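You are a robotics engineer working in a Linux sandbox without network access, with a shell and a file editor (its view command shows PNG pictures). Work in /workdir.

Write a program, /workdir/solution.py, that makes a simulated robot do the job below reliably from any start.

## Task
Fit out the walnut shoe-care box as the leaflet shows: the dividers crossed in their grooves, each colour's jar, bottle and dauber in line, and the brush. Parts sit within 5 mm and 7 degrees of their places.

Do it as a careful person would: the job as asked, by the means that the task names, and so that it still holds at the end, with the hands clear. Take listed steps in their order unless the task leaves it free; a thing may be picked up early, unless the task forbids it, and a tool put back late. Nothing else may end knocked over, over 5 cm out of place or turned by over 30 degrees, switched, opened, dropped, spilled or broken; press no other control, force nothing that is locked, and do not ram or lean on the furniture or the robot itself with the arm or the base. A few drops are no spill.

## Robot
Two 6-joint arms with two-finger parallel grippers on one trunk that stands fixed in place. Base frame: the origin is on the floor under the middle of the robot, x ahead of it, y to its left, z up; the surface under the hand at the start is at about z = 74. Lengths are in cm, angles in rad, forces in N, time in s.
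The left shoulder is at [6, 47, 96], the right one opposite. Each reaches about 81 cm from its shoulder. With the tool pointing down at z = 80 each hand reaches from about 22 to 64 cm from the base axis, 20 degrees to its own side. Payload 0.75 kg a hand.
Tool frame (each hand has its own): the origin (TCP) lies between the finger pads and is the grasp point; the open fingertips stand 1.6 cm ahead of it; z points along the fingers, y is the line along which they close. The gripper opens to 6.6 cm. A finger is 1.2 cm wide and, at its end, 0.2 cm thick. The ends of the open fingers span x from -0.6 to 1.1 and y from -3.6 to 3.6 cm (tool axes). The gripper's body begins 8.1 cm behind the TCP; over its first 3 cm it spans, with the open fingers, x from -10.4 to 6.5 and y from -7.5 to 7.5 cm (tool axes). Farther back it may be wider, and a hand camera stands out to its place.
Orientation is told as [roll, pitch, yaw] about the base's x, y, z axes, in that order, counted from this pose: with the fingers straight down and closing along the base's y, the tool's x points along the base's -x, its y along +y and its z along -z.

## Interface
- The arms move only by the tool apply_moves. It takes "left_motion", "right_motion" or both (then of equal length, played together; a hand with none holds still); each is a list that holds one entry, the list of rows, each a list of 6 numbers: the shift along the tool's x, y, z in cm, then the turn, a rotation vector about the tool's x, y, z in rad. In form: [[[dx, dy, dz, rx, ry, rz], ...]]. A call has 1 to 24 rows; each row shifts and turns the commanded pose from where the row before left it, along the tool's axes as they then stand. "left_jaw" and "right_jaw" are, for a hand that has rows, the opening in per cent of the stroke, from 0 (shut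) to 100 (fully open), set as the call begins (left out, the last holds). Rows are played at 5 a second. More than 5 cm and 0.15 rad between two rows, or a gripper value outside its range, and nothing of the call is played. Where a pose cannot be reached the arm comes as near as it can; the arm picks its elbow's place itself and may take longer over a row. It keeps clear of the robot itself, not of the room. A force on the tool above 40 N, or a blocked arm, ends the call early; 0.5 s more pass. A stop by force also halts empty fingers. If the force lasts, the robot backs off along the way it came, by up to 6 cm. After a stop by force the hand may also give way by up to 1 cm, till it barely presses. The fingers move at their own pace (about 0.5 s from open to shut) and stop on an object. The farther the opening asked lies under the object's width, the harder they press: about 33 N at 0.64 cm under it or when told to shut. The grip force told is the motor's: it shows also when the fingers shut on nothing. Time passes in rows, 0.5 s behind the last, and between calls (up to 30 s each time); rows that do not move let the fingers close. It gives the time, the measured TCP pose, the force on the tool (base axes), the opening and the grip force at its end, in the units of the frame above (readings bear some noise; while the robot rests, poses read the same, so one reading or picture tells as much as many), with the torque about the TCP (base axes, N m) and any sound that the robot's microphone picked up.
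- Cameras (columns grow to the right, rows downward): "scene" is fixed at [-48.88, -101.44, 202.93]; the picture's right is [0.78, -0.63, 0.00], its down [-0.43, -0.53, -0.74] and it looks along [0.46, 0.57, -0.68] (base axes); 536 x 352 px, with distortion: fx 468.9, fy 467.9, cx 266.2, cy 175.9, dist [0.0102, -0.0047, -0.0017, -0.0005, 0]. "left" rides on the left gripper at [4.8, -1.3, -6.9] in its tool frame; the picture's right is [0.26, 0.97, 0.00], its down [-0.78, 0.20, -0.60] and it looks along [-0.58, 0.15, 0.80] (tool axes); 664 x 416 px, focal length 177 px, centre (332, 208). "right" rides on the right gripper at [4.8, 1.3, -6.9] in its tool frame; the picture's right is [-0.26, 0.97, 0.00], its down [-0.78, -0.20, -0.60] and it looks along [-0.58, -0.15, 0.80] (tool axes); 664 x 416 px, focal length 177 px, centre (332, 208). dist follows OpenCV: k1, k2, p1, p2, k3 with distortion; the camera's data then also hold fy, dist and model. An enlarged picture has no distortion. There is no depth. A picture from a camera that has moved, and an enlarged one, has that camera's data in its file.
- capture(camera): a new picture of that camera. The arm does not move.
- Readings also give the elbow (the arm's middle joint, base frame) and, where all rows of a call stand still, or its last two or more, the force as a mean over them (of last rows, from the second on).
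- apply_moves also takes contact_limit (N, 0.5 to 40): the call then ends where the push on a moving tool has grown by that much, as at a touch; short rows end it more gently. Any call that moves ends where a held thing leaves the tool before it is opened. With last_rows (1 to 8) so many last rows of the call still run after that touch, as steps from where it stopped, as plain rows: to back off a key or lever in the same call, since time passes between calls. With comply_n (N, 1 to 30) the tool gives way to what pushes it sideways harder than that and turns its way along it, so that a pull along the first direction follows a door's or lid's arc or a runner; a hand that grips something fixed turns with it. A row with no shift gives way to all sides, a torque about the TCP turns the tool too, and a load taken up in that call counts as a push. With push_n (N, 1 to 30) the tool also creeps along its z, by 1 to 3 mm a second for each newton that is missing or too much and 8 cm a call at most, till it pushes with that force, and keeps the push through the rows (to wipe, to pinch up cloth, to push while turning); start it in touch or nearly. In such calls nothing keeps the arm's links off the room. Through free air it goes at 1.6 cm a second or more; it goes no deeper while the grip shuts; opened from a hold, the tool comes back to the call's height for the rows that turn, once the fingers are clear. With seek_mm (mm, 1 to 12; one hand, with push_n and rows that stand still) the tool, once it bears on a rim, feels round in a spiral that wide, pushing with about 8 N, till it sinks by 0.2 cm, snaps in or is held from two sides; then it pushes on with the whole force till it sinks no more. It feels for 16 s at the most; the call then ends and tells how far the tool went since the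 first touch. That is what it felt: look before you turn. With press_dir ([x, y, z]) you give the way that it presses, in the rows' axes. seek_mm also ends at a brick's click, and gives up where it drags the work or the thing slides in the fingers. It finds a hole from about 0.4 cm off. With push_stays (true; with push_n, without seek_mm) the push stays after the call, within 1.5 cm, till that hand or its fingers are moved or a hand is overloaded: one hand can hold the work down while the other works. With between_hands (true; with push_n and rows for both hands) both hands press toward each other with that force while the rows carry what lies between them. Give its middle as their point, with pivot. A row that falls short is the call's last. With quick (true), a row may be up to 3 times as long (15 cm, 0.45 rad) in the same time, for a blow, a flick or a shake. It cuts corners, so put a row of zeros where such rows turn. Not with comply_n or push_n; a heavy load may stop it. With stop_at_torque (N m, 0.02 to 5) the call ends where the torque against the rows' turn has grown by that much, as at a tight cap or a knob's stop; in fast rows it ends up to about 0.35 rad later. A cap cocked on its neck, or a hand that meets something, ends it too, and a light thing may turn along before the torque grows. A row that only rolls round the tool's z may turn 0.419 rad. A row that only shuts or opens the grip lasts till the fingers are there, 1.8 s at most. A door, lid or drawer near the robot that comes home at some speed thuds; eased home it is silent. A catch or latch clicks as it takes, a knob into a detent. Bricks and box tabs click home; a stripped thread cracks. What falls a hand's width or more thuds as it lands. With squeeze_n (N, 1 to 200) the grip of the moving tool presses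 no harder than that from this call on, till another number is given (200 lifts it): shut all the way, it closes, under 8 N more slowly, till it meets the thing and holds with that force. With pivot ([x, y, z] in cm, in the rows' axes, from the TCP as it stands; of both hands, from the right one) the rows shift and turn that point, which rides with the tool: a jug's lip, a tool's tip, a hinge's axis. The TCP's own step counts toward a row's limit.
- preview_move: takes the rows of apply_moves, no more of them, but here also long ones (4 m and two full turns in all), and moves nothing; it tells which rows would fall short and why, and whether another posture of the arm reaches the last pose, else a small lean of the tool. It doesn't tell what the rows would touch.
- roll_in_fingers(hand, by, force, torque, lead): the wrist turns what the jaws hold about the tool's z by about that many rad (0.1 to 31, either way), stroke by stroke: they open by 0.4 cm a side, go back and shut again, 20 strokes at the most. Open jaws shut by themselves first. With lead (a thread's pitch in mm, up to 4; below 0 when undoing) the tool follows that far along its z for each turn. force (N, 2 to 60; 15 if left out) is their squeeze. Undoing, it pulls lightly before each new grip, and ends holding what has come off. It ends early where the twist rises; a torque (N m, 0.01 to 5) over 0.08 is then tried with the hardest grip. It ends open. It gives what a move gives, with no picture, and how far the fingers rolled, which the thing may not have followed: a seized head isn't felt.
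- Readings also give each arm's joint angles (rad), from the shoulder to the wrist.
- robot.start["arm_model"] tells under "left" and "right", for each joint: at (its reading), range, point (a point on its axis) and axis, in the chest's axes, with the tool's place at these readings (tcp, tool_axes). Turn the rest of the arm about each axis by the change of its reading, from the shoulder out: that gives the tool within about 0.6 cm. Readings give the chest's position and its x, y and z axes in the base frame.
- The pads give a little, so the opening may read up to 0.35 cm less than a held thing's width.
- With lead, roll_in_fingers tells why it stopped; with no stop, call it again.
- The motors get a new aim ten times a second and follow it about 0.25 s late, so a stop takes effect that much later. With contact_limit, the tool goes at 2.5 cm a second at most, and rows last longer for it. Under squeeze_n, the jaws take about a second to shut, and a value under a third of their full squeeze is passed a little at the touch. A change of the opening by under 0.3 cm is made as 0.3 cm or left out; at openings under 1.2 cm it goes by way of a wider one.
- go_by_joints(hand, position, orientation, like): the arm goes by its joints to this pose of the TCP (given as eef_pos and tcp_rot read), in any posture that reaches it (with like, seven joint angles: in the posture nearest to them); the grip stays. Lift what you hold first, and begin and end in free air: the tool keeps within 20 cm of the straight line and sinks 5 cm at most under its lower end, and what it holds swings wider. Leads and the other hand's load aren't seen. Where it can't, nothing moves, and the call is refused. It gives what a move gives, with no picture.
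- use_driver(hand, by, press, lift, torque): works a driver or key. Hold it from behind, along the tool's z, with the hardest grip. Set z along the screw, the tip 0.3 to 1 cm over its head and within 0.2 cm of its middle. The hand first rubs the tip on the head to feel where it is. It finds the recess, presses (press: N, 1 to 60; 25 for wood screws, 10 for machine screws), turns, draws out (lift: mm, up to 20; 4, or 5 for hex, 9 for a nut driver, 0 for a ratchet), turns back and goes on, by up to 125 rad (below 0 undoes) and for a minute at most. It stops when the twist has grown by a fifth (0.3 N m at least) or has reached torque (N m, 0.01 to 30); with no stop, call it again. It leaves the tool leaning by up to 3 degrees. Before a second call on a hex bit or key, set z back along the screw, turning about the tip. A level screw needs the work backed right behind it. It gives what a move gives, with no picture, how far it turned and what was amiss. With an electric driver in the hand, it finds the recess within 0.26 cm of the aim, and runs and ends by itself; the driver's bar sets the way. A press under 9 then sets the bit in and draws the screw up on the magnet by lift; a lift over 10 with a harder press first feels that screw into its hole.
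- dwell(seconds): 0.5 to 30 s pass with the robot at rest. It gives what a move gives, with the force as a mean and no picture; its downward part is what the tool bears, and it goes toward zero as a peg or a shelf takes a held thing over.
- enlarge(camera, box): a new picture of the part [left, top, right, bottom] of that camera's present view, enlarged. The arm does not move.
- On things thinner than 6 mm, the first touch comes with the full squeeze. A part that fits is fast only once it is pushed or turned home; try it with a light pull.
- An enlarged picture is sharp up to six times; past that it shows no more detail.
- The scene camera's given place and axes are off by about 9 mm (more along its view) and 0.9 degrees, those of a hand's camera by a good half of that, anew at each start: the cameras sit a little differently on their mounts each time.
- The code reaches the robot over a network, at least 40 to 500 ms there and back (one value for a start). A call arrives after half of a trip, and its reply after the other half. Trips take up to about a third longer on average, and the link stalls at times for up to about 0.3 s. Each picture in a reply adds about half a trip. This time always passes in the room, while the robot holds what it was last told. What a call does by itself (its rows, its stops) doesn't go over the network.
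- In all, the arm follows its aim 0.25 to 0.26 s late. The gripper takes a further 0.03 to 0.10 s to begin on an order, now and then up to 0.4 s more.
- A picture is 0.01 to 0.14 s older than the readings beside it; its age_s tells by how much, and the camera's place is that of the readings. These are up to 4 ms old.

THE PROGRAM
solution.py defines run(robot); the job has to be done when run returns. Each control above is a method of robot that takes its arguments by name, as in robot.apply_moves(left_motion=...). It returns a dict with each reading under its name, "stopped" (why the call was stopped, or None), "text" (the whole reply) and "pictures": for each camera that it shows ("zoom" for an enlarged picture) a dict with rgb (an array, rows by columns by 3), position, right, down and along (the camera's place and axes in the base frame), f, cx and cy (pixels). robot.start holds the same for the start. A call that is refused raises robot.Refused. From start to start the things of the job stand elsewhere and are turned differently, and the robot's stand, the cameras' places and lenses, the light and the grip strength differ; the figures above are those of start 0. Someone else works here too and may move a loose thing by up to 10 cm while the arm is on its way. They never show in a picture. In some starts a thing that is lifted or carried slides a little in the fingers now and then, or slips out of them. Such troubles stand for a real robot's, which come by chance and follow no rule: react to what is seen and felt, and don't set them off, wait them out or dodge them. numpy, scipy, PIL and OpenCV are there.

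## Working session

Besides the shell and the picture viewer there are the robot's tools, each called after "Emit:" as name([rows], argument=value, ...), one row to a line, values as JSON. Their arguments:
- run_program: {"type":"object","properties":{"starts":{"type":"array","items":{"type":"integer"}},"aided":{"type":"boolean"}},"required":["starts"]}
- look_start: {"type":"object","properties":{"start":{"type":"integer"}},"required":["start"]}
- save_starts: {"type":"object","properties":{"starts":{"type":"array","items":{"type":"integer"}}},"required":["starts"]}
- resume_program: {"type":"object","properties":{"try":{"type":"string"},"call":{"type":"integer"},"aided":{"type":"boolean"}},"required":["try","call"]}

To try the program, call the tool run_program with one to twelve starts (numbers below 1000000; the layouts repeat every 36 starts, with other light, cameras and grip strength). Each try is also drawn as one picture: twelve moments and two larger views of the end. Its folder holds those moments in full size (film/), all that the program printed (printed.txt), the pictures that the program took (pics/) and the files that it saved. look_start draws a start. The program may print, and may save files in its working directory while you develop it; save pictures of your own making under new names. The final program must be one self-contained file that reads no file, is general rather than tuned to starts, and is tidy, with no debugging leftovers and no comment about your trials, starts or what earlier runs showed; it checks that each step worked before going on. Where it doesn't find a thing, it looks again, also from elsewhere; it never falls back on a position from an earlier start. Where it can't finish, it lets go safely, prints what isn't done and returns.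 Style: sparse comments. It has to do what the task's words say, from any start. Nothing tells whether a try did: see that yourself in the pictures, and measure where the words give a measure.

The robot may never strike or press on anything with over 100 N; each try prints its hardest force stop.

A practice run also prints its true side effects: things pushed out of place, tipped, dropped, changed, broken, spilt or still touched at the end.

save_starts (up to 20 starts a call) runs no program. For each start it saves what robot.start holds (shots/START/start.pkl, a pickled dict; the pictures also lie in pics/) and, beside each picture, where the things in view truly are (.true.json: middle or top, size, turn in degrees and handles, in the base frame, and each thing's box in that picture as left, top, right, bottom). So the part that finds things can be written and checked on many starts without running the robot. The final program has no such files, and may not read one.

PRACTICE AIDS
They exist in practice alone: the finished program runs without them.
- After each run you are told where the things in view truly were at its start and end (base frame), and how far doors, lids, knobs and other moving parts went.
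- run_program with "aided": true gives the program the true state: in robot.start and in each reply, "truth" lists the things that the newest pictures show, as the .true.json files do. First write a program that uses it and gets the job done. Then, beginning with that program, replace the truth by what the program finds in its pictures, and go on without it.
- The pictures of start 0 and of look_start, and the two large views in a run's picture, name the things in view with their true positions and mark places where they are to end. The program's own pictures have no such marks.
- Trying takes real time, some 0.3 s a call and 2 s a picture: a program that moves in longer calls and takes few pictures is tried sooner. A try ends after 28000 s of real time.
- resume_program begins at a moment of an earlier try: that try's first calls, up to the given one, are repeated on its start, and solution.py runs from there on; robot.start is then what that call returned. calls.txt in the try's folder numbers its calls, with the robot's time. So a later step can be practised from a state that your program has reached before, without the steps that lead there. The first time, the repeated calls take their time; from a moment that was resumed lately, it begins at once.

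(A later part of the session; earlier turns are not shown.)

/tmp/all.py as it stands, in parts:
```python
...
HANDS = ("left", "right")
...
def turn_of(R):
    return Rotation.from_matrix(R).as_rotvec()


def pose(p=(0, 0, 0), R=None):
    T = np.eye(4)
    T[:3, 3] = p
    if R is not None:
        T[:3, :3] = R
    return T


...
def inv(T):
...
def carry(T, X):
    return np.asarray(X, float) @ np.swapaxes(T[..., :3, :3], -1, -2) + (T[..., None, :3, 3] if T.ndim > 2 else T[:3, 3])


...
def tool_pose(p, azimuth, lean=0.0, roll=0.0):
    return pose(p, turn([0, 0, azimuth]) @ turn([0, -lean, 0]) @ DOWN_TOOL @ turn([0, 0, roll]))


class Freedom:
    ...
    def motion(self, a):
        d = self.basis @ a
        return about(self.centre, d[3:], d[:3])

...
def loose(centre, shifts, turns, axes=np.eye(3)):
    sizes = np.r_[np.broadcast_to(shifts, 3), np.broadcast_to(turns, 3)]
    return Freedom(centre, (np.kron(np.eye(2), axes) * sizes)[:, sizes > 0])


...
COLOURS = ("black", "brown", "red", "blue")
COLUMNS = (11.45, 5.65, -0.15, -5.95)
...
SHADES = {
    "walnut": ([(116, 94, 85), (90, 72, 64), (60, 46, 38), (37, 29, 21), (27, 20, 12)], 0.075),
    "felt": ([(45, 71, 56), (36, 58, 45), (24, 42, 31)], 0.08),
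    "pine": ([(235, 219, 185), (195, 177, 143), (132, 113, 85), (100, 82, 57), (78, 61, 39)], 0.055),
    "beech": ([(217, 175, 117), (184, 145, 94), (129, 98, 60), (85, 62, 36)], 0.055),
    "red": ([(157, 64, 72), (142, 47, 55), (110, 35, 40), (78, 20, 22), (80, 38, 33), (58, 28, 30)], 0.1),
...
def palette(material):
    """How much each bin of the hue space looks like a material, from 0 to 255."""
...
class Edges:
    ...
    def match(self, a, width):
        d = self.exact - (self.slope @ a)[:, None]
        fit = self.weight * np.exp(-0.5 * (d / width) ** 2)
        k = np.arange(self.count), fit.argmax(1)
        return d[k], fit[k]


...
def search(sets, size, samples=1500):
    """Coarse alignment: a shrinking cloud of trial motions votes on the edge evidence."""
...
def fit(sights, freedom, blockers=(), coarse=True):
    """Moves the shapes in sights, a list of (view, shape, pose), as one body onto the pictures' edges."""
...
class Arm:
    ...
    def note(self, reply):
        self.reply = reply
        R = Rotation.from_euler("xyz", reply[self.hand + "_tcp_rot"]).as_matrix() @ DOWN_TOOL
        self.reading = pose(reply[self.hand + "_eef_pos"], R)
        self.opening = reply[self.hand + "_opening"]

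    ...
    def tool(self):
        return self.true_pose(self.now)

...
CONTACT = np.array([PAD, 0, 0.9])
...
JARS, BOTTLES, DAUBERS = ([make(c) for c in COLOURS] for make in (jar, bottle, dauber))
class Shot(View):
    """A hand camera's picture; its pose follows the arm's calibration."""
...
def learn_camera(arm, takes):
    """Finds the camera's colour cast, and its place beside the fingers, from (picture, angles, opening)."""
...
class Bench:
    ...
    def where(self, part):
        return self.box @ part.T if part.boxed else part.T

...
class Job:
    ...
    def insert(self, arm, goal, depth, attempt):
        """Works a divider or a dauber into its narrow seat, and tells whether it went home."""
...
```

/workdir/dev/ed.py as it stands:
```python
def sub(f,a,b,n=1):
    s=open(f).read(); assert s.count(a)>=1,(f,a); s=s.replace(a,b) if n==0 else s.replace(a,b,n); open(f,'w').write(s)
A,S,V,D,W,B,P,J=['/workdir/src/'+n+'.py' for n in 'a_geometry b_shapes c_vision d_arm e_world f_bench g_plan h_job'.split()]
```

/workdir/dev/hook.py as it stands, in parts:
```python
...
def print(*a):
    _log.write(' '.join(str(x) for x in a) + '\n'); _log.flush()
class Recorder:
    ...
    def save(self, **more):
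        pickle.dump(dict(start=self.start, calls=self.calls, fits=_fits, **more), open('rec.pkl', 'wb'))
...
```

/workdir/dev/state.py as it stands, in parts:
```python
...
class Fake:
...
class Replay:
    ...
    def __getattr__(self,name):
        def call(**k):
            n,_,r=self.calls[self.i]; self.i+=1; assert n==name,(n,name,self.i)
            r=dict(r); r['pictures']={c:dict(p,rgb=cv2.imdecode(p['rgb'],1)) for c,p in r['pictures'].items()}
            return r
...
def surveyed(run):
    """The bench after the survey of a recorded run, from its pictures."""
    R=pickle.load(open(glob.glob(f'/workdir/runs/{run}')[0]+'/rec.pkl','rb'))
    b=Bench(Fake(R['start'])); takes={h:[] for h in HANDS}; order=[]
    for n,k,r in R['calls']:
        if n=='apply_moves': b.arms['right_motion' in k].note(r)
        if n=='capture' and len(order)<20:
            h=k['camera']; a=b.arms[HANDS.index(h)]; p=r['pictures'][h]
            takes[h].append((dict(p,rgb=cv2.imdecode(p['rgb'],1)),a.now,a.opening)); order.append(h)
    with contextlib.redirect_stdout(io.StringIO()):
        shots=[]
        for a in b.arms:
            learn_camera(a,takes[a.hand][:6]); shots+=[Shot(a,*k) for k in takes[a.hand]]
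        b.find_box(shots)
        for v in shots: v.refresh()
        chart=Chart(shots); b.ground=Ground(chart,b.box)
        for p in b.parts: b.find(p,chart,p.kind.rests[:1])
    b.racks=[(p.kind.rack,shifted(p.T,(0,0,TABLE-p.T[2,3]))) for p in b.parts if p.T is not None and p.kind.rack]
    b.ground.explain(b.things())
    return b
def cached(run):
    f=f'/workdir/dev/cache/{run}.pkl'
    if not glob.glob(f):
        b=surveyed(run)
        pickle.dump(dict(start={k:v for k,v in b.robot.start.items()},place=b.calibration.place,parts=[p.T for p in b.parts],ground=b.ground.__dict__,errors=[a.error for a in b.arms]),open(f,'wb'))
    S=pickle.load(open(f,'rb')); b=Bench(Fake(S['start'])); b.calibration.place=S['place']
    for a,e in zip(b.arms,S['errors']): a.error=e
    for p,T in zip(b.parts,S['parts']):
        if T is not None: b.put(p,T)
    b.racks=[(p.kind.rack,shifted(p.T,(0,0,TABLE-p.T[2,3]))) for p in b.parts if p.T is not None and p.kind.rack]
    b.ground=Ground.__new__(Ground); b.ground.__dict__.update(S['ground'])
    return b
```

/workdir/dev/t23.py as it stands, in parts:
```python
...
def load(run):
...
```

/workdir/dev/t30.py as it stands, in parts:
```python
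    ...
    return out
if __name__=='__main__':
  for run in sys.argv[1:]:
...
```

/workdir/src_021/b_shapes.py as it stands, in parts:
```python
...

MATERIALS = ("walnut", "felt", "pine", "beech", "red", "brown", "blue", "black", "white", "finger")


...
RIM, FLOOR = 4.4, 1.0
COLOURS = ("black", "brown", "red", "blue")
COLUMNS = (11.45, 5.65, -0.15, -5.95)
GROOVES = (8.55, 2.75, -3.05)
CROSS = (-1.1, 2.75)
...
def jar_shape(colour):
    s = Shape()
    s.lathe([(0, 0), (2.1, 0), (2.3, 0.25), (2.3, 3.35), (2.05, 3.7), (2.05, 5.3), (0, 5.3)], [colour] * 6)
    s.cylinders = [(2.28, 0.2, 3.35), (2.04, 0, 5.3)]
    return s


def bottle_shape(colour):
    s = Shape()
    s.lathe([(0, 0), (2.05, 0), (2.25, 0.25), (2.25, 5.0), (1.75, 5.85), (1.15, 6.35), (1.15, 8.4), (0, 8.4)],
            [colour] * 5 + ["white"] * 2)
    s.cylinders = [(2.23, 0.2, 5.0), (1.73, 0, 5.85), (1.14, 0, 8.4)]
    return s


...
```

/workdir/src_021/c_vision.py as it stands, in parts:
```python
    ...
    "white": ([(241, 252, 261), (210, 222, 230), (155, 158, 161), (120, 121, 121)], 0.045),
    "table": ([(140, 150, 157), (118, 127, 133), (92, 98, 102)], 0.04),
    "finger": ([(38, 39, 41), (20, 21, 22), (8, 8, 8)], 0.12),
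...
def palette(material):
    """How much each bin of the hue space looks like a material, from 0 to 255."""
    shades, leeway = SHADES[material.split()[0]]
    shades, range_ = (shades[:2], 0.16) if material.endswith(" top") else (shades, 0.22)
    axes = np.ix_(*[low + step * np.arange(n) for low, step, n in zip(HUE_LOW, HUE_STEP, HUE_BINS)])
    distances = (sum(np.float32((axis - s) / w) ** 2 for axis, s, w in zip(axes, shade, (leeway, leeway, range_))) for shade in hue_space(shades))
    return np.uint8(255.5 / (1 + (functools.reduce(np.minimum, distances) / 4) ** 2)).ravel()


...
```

```bash
cd /workdir && sed -n 196,262p runs/022_start13/log.txt | cut -c1-130 | grep -v "box fit" | awk '/call/{printf "%s",$4; next} {print}' | head -42; echo; sed -n 243,275p runs/022_start12/log.txt | cut -c1-130 | grep -v "box fit" | awk '/call/{printf "%s",$4; next} {print}'
```

```text
56]   held [0.35, 0.4] 83 [-0.699  0.006 -0.619 -0.003 -0.234 -0.   ]
57]   held [0.45, 0.45] 82 [-0.067 -0.009  0.053 -0.003 -0.013 -0.001]
   down [-0.119  0.167 -0.604  0.003  0.002  0.   ]
   work -0.2 -0.6 left 0.56 [-0.225  0.254 -0.565  0.008  0.009 -0.001]
58]   held [0.45, 0.46] 79 [-0.011 -0.    -0.002 -0.001 -0.003 -0.   ]
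   down [-0.109  0.206 -0.619  0.004  0.003  0.002]
   work -0.2 -0.6 left 0.59 [-0.145  0.24  -0.599  0.007  0.008 -0.004]
59]   held [0.45, 0.45] 79 [-0.058  0.005 -0.027 -0.004 -0.017 -0.001]
   down [-0.132  0.21  -0.634  0.006  0.002  0.002]
   work -0.2 -0.6 left 0.6 [-0.19   0.258 -0.609  0.009  0.011 -0.003]
60]   held [0.34, 0.48] 39 [-0.32  -0.009 -0.397 -0.009 -0.124 -0.003]
61]   held [0.44, 0.49] 39 [-0.016  0.026  0.029 -0.008 -0.001 -0.002]
   down [-0.236  1.03  -1.828  0.032  0.023  0.004]
   work -0.2 -0.6 left 1.78 [-0.272  1.03  -1.801  0.032  0.032  0.006]
MISHAP the brown jar doesn't go down opening 3.96 [43.  15.2 85.4]
62]   held [0.54, 0.53] 39 [-0.081 -0.041  0.182 -0.004 -0.004 -0.002]
   down [-0.682  0.757 -1.635  0.03   0.037  0.002]
   work -0.2 -0.6 left 1.5 [-0.673  0.726 -1.528  0.03   0.037  0.005]
63]   held [0.57, 0.55] 38 [ 0.023  0.004 -0.036 -0.003  0.002 -0.001]
   down [-0.571  0.616 -1.581  0.029  0.031  0.005]
   work -0.2 -0.6 left 1.47 [-0.526  0.617 -1.497  0.028  0.035  0.005]
64]   held [0.56, 0.55] 39 [ 0.038  0.02  -0.028 -0.005  0.006 -0.001]
   down [-0.542  0.521 -1.495  0.027  0.031 -0.   ]
   work -0.2 -0.6 left 1.35 [-0.513  0.51  -1.367  0.025  0.029  0.002]
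65]   held [0.57, 0.55] 39 [ 0.03   0.031 -0.048 -0.006  0.006 -0.001]
   down [-0.494  0.443 -1.355  0.021  0.02   0.002]
   work -0.2 -0.6 left 0.84 [-0.279  0.347 -0.852  0.011  0.019 -0.007]
MISHAP the brown jar doesn't go down opening 3.94 [43.1 15.9 85.5]
66]   held [0.55, 0.59] 41 [-0.014  0.074  0.001 -0.009  0.003  0.   ]
   down [-0.29   0.268 -0.857  0.011  0.013  0.001]
   work -0.2 -0.6 left 0.82 [-0.51   0.279 -0.817  0.015  0.019 -0.001]
67]   held [0.58, 0.6] 41 [-0.069  0.052  0.055 -0.008 -0.003 -0.   ]
   down [-0.315  0.247 -0.686  0.009  0.01   0.004]
   work -0.2 -0.6 left 0.63 [-0.487  0.251 -0.628  0.012  0.017  0.002]
68]   held [0.61, 0.49] 42 [-0.055  0.041  0.065 -0.007 -0.001 -0.   ]
   down [-0.12   0.185 -0.54   0.008  0.006  0.005]
   work -0.2 -0.6 left 0.4 [-0.421  0.131 -0.393  0.011  0.013  0.001]
69]   held [0.61, 0.61] 41 [-0.081 -0.008  0.154 -0.003  0.004 -0.001]
   down [-0.143  0.212 -0.257  0.005  0.004  0.002]

  pick brush left score 0.52 off [0.01 0.15 0.19 0.   0.   0.  ] lean 40 cost 7.4 relay
   down [ 0.058  0.07   0.006 -0.003  0.     0.002]
   opening 3.92 [-0.055  0.128 -0.036  0.002  0.002  0.001]
67]   held [0.41, 0.41] 85 [-0.008  0.057  0.084 -0.014 -0.012 -0.004]
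   down [-0.107  0.268 -0.492  0.009  0.002 -0.001]
   work -0.2 -0.6 left 0.49 [-0.168  0.396 -0.477  0.022  0.002 -0.004]
68]   held [0.43, 0.43] 84 [ 0.11  -0.002 -0.01   0.001  0.022  0.003]
   down [-0.14   0.175 -0.466  0.013  0.003  0.001]
   work -0.2 -0.6 left 0.43 [-0.124  0.299 -0.42   0.019  0.003  0.003]
69]   held [0.38, 0.39] 83 [ 0.152 -0.013 -0.014  0.003  0.034  0.004]
   down [-0.158  0.156 -0.497  0.013 -0.001  0.001]
   work -0.2 -0.6 left 0.42 [-0.167  0.304 -0.41   0.017  0.005 -0.001]
70]   held [0.32, 0.31] 78 [ 0.133  0.005 -0.046 -0.001  0.028  0.001]
   down [-0.137  0.126 -0.448  0.005  0.002 -0.005]
   work -0.2 -0.6 left 0.44 [-0.228  0.434 -0.43   0.02   0.003 -0.005]
MISHAP the brush doesn't go down opening 3.91 [ 28.4 -14.9  80.5]
71]   held [0.15, 0.15] 78 [ 0.087 -0.    -0.054  0.001  0.019  0.001]
   down [-0.117  0.04  -0.05   0.009  0.003 -0.003]
72]  placed brush 0.57 [ 0.158 -0.001  0.077 -0.002 -0.005 -0.006]
73]
```

```bash
cd /workdir && sed -n 186,197p runs/022_start13/log.txt | cut -c1-130; python3 dev/pics.py 022_start13 56 57 60 63 s=2.2 h=280 x0=200 x1=470 c=4 t="brown polish"; cp view/a.png view/b.png;  python3 dev/pics.py 022_start12 67 70 71 72 s=1.7 h=280 x0=150 x1=500 c=4 t=brush; python3 -c "
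import cv2,numpy as np
a,b=cv2.imread('view/b.png'),cv2.imread('view/a.png'); w=min(a.shape[1],b.shape[1]); cv2.imwrite('view/a.png',cv2.resize(np.vstack([a[:,:w],b[:,:w]]),None,fx=.8,fy=.8))"
```

```text
   box fit 0.69 278 [-0.034 -0.016  0.045 -0.002 -0.     0.001]
   down [-0.221  0.079  0.057  0.005  0.003 -0.003]
   [call 261 picture 54]
   box fit 0.66 438 [-0.024  0.022  0.004  0.    -0.     0.002]
  placed blue jar 0.49 [0.128 0.025 0.086 0.024 0.01  0.   ]
   [call 263 picture 55]
   box fit 0.61 596 [ 0.135 -0.034  0.006  0.001  0.003  0.002]
  pick brown jar left score 0.5 off [ 0.04  0.1  -0.08  0.    0.    0.  ] lean 0 cost 0.0 
   down [-0.067  0.022 -0.085 -0.001  0.007 -0.007]
   opening 3.94 [-0.007 -0.03   0.034 -0.003  0.004 -0.004]
   [call 273 picture 56]
   held [0.35, 0.4] 83 [-0.699  0.006 -0.619 -0.003 -0.234 -0.   ]
56 [('brown polish j', [42.3, 15.4, 83.0], -86.0, 0)]
57 [('brown polish j', [42.4, 15.5, 82.5], -101.0, 13)]
60 [('brown polish j', [42.6, 15.4, 83.1], -102.0, 14)]
63 [('brown polish j', [42.3, 15.8, 83.4], -93.0, 36)]
67 []
70 []
71 []
72 []
```

View /workdir/view/a.png

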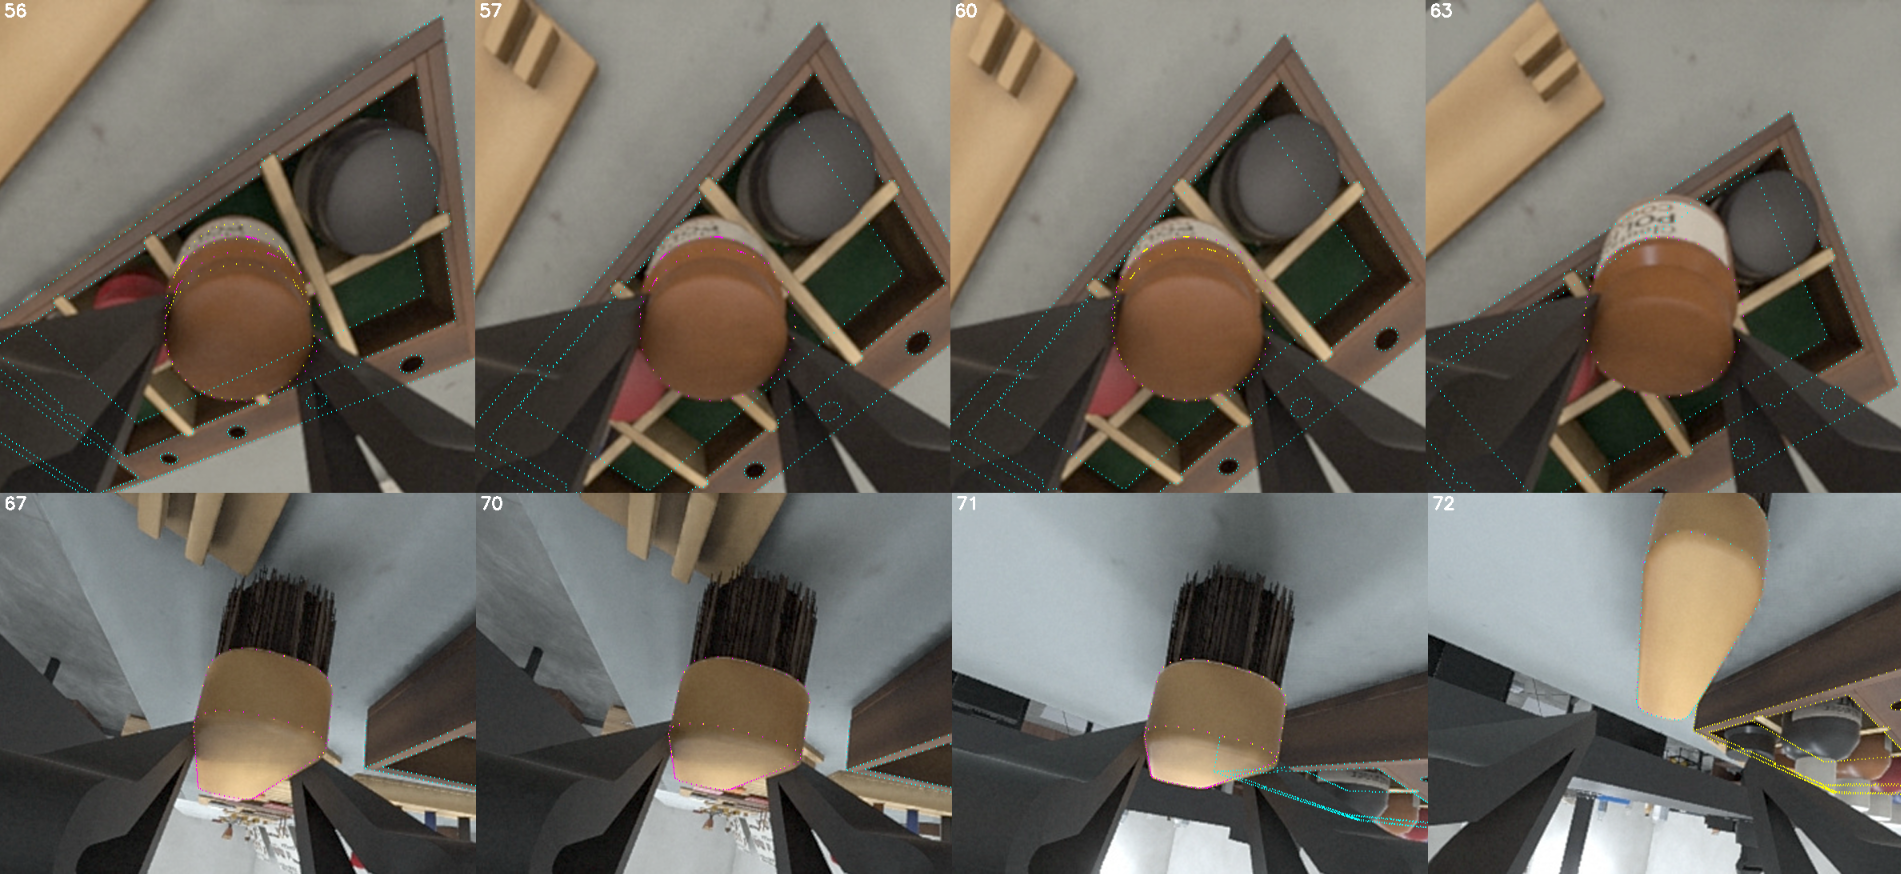

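```bash
cd /workdir && cat > dev/t32.py <<'E'
from state import *
def shots_of(run):
    R=pickle.load(open(glob.glob(f'/workdir/runs/{run}')[0]+'/rec.pkl','rb')); b=Bench(Fake(R['start'])); takes=[]
    for n,k,r in R['calls']:
        if n=='apply_moves': b.arms['right_motion' in k].note(r)
        if n=='capture':
            h=k['camera']; a=b.arms[HANDS.index(h)]; p=r['pictures'][h]; takes.append((a,(dict(p,rgb=cv2.imdecode(p['rgb'],1)),a.now,a.opening),r.get('truth',[])))
    for a in b.arms: learn_camera(a,[t for x,t,_ in takes if x is a][:6])
    return b,takes
if __name__=='__main__':
  ims=[]
  for run in sys.argv[1:]:
    b,takes=shots_of(run); n=0
    for a,t,tr in takes[20:]:
        if (abs(t[2]-3.96)<.05 or abs(t[2]-2.2)<.06):
            s=Shot(a,*t); im=np.clip(s.rgb[50:230,260:400],0,255).astype(np.uint8); ims.append(im); n+=1
            if n==8: break
  ims+=[ims[0]*0]*(-len(ims)%8)
  im=np.vstack([np.hstack(ims[i:i+8]) for i in range(0,len(ims),8)]); np.save('/tmp/lab.npy',im)
  cv2.imwrite('view/a.png',cv2.resize(im[...,::-1],None,fx=1.5,fy=1.5))
E
python3 dev/t32.py 022_start{3,7,12,17}
```

```text
(no output)
```

View /workdir/view/a.png

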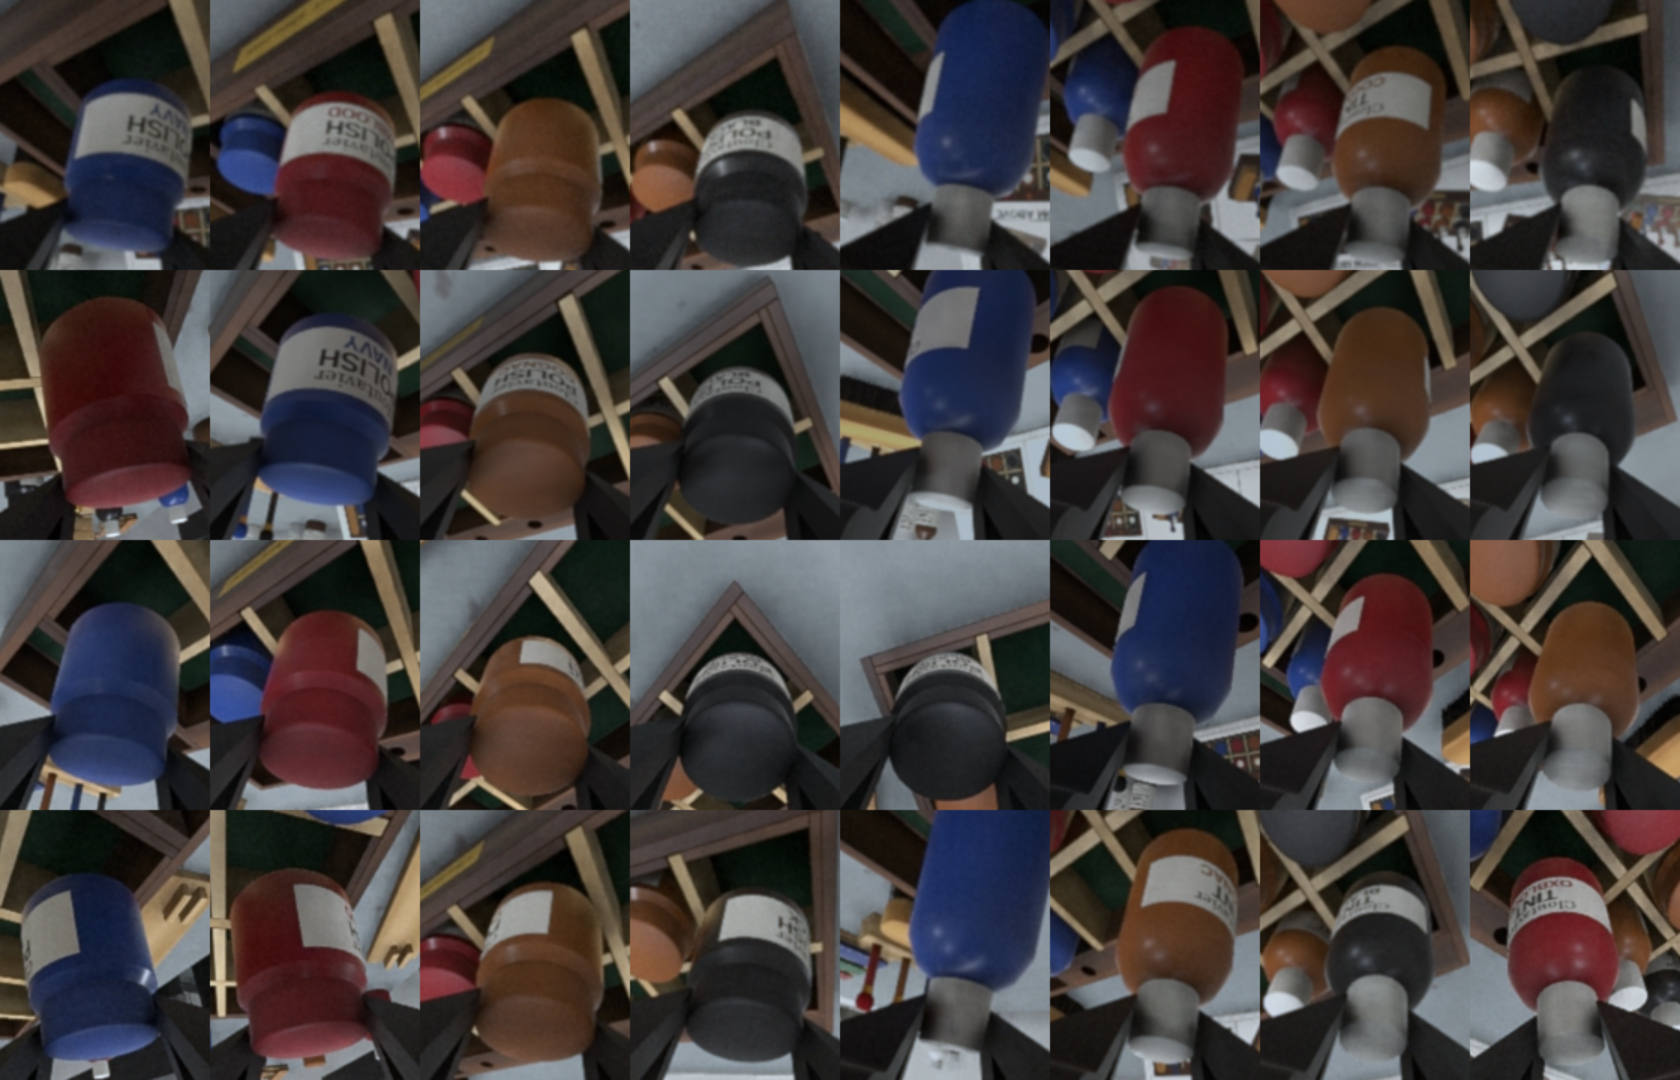

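```bash
cd /workdir && python3 - <<'E'
import numpy as np
im=np.load('/tmp/lab.npy')
for x,y in [(95,120),(375,135),(725,135),(1150,95),(1410,105),(280,365),(960,315),(545,650),(370,660),(55,935),(310,915),(530,910),(740,915),(1165,885),(1365,895),(1595,905)]:
    print(im[int(y/1.5)-1:int(y/1.5)+2,int(x/1.5)-1:int(x/1.5)+2].mean((0,1)).round(),end=' ')
E
cat > dev/t33.py <<'E'
# in-hand fits of jars and bottles, from the nominal grasp: how far the fit tilts them (truly about 0)
from t32 import *
import re
res=[]
for run in sys.argv[1:]:
    b,takes=shots_of(run); L=open(glob.glob(f'runs/{run}')[0]+'/log.txt').read().splitlines()
    for i,l in enumerate(L):
        m=re.match(r'  pick (\w+ (?:jar|bottle)) ',l)
        if not m or 'picture' not in L[i+3]: continue
        k=int(re.findall(r'\d+',L[i+3])[1]); a,t,tr=takes[k-1]; kind=[x for x in JARS+BOTTLES if x.name==m[1]][0]
        tr=[x for x in tr if x['name'].split()[0]==m[1].split()[0] and m[1].split()[1] in x['name']]
        if not tr or tr[0]['tilt']>1: continue
        s=Shot(a,*t); lean=np.radians(float(re.search(r'lean (\d+)',l)[1]))*np.sign(s.tool[2,0]*-1+1e-9)
        g=tool_pose((0,0,4.75 if 'jar' in m[1] else 7.45),0,lean)@pose(-CONTACT); T=s.tool@inv(g); out=[]
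        for scale in (1,4):
            f=fit([(s,kind.shape,T)],loose(carry(s.tool,CONTACT),(0.2*scale,0.05,0.2*scale),(0.015,0.04*scale,0.012),s.tool[:3,:3]))
            out+=[f.score,np.linalg.norm(turn_of(f.motion[:3,:3]))]
        res.append(('jar' in m[1],*out))
r=np.array(res)
for j in (1,0):
    x=r[r[:,0]==j]; pick=np.where(x[:,3]>x[:,1]+.05,x[:,4],x[:,2])
    print('\njar' if j else 'bottle',len(x),'score',np.percentile(x[:,1],[0,10,50]).round(2),'tilt',np.percentile(pick,[50,90,97,100]).round(3),'wide',np.percentile(x[:,4],[50,90,97,100]).round(3))
E
python3 dev/t33.py 022_start{3,7,12,13,16,17,19,20,23}
python3 - <<'E'
import sys; sys.path.insert(0,'/workdir/dev')
from ed import *
sub(S,'''MATERIALS = ("walnut", "felt", "pine", "beech", "red", "brown", "blue", "black", "white", "finger")
''','''COLOURS = ("black", "brown", "red", "blue")
MATERIALS = ("walnut", "felt", "pine", "beech", "white", "finger") + COLOURS + tuple(c + " labelled" for c in COLOURS)
''')
sub(S,'''COLOURS = ("black", "brown", "red", "blue")
COLUMNS''','COLUMNS')
sub(S,'''(2.05, 5.3), (0, 5.3)], [colour] * 6)''','''(2.05, 5.3), (0, 5.3)],
            [colour + " labelled"] * 3 + [colour] * 3)''')
sub(S,'''[colour] * 5 + ["white"] * 2)''','''[colour + " labelled"] * 3 + [colour] * 2 + ["white"] * 2)''')
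sub(V,'''    "table": (''','''    "label": ([(160, 158, 150), (128, 127, 121), (102, 100, 94)], 0.035),
    "table": (''')
sub(V,'''    shades, leeway = SHADES[material.split()[0]]
''','''    if material.endswith(" labelled"):
        return np.maximum(palette(material.split()[0]), palette("label"))
    shades, leeway = SHADES[material.split()[0]]
''')
E
python3 dev/t33.py 022_start{3,7,12,13,16,17,19,20,23}
```

```text
[135. 137. 135.] [88. 86. 82.] [149. 150. 149.] [129. 130. 130.] [114. 115. 111.] [127. 127. 126.] [115. 114. 115.] [150. 148. 146.] [127. 124. 118.] [119. 117. 109.] [121. 119. 115.] [157. 158. 156.] [165. 167. 165.] [144. 145. 143.] [114. 115. 113.] [163. 163. 162.] 
jar 36 score [0.28 0.31 0.36] tilt [0.026 0.079 0.187 0.252] wide [0.048 0.195 0.238 0.252]
bottle 35 score [0.36 0.39 0.51] tilt [0.016 0.033 0.038 0.038] wide [0.023 0.048 0.059 0.065]

jar 36 score [0.31 0.35 0.43] tilt [0.022 0.064 0.07  0.083] wide [0.026 0.076 0.091 0.103]
bottle 35 score [0.39 0.46 0.54] tilt [0.013 0.03  0.034 0.038] wide [0.018 0.04  0.05  0.051]
```

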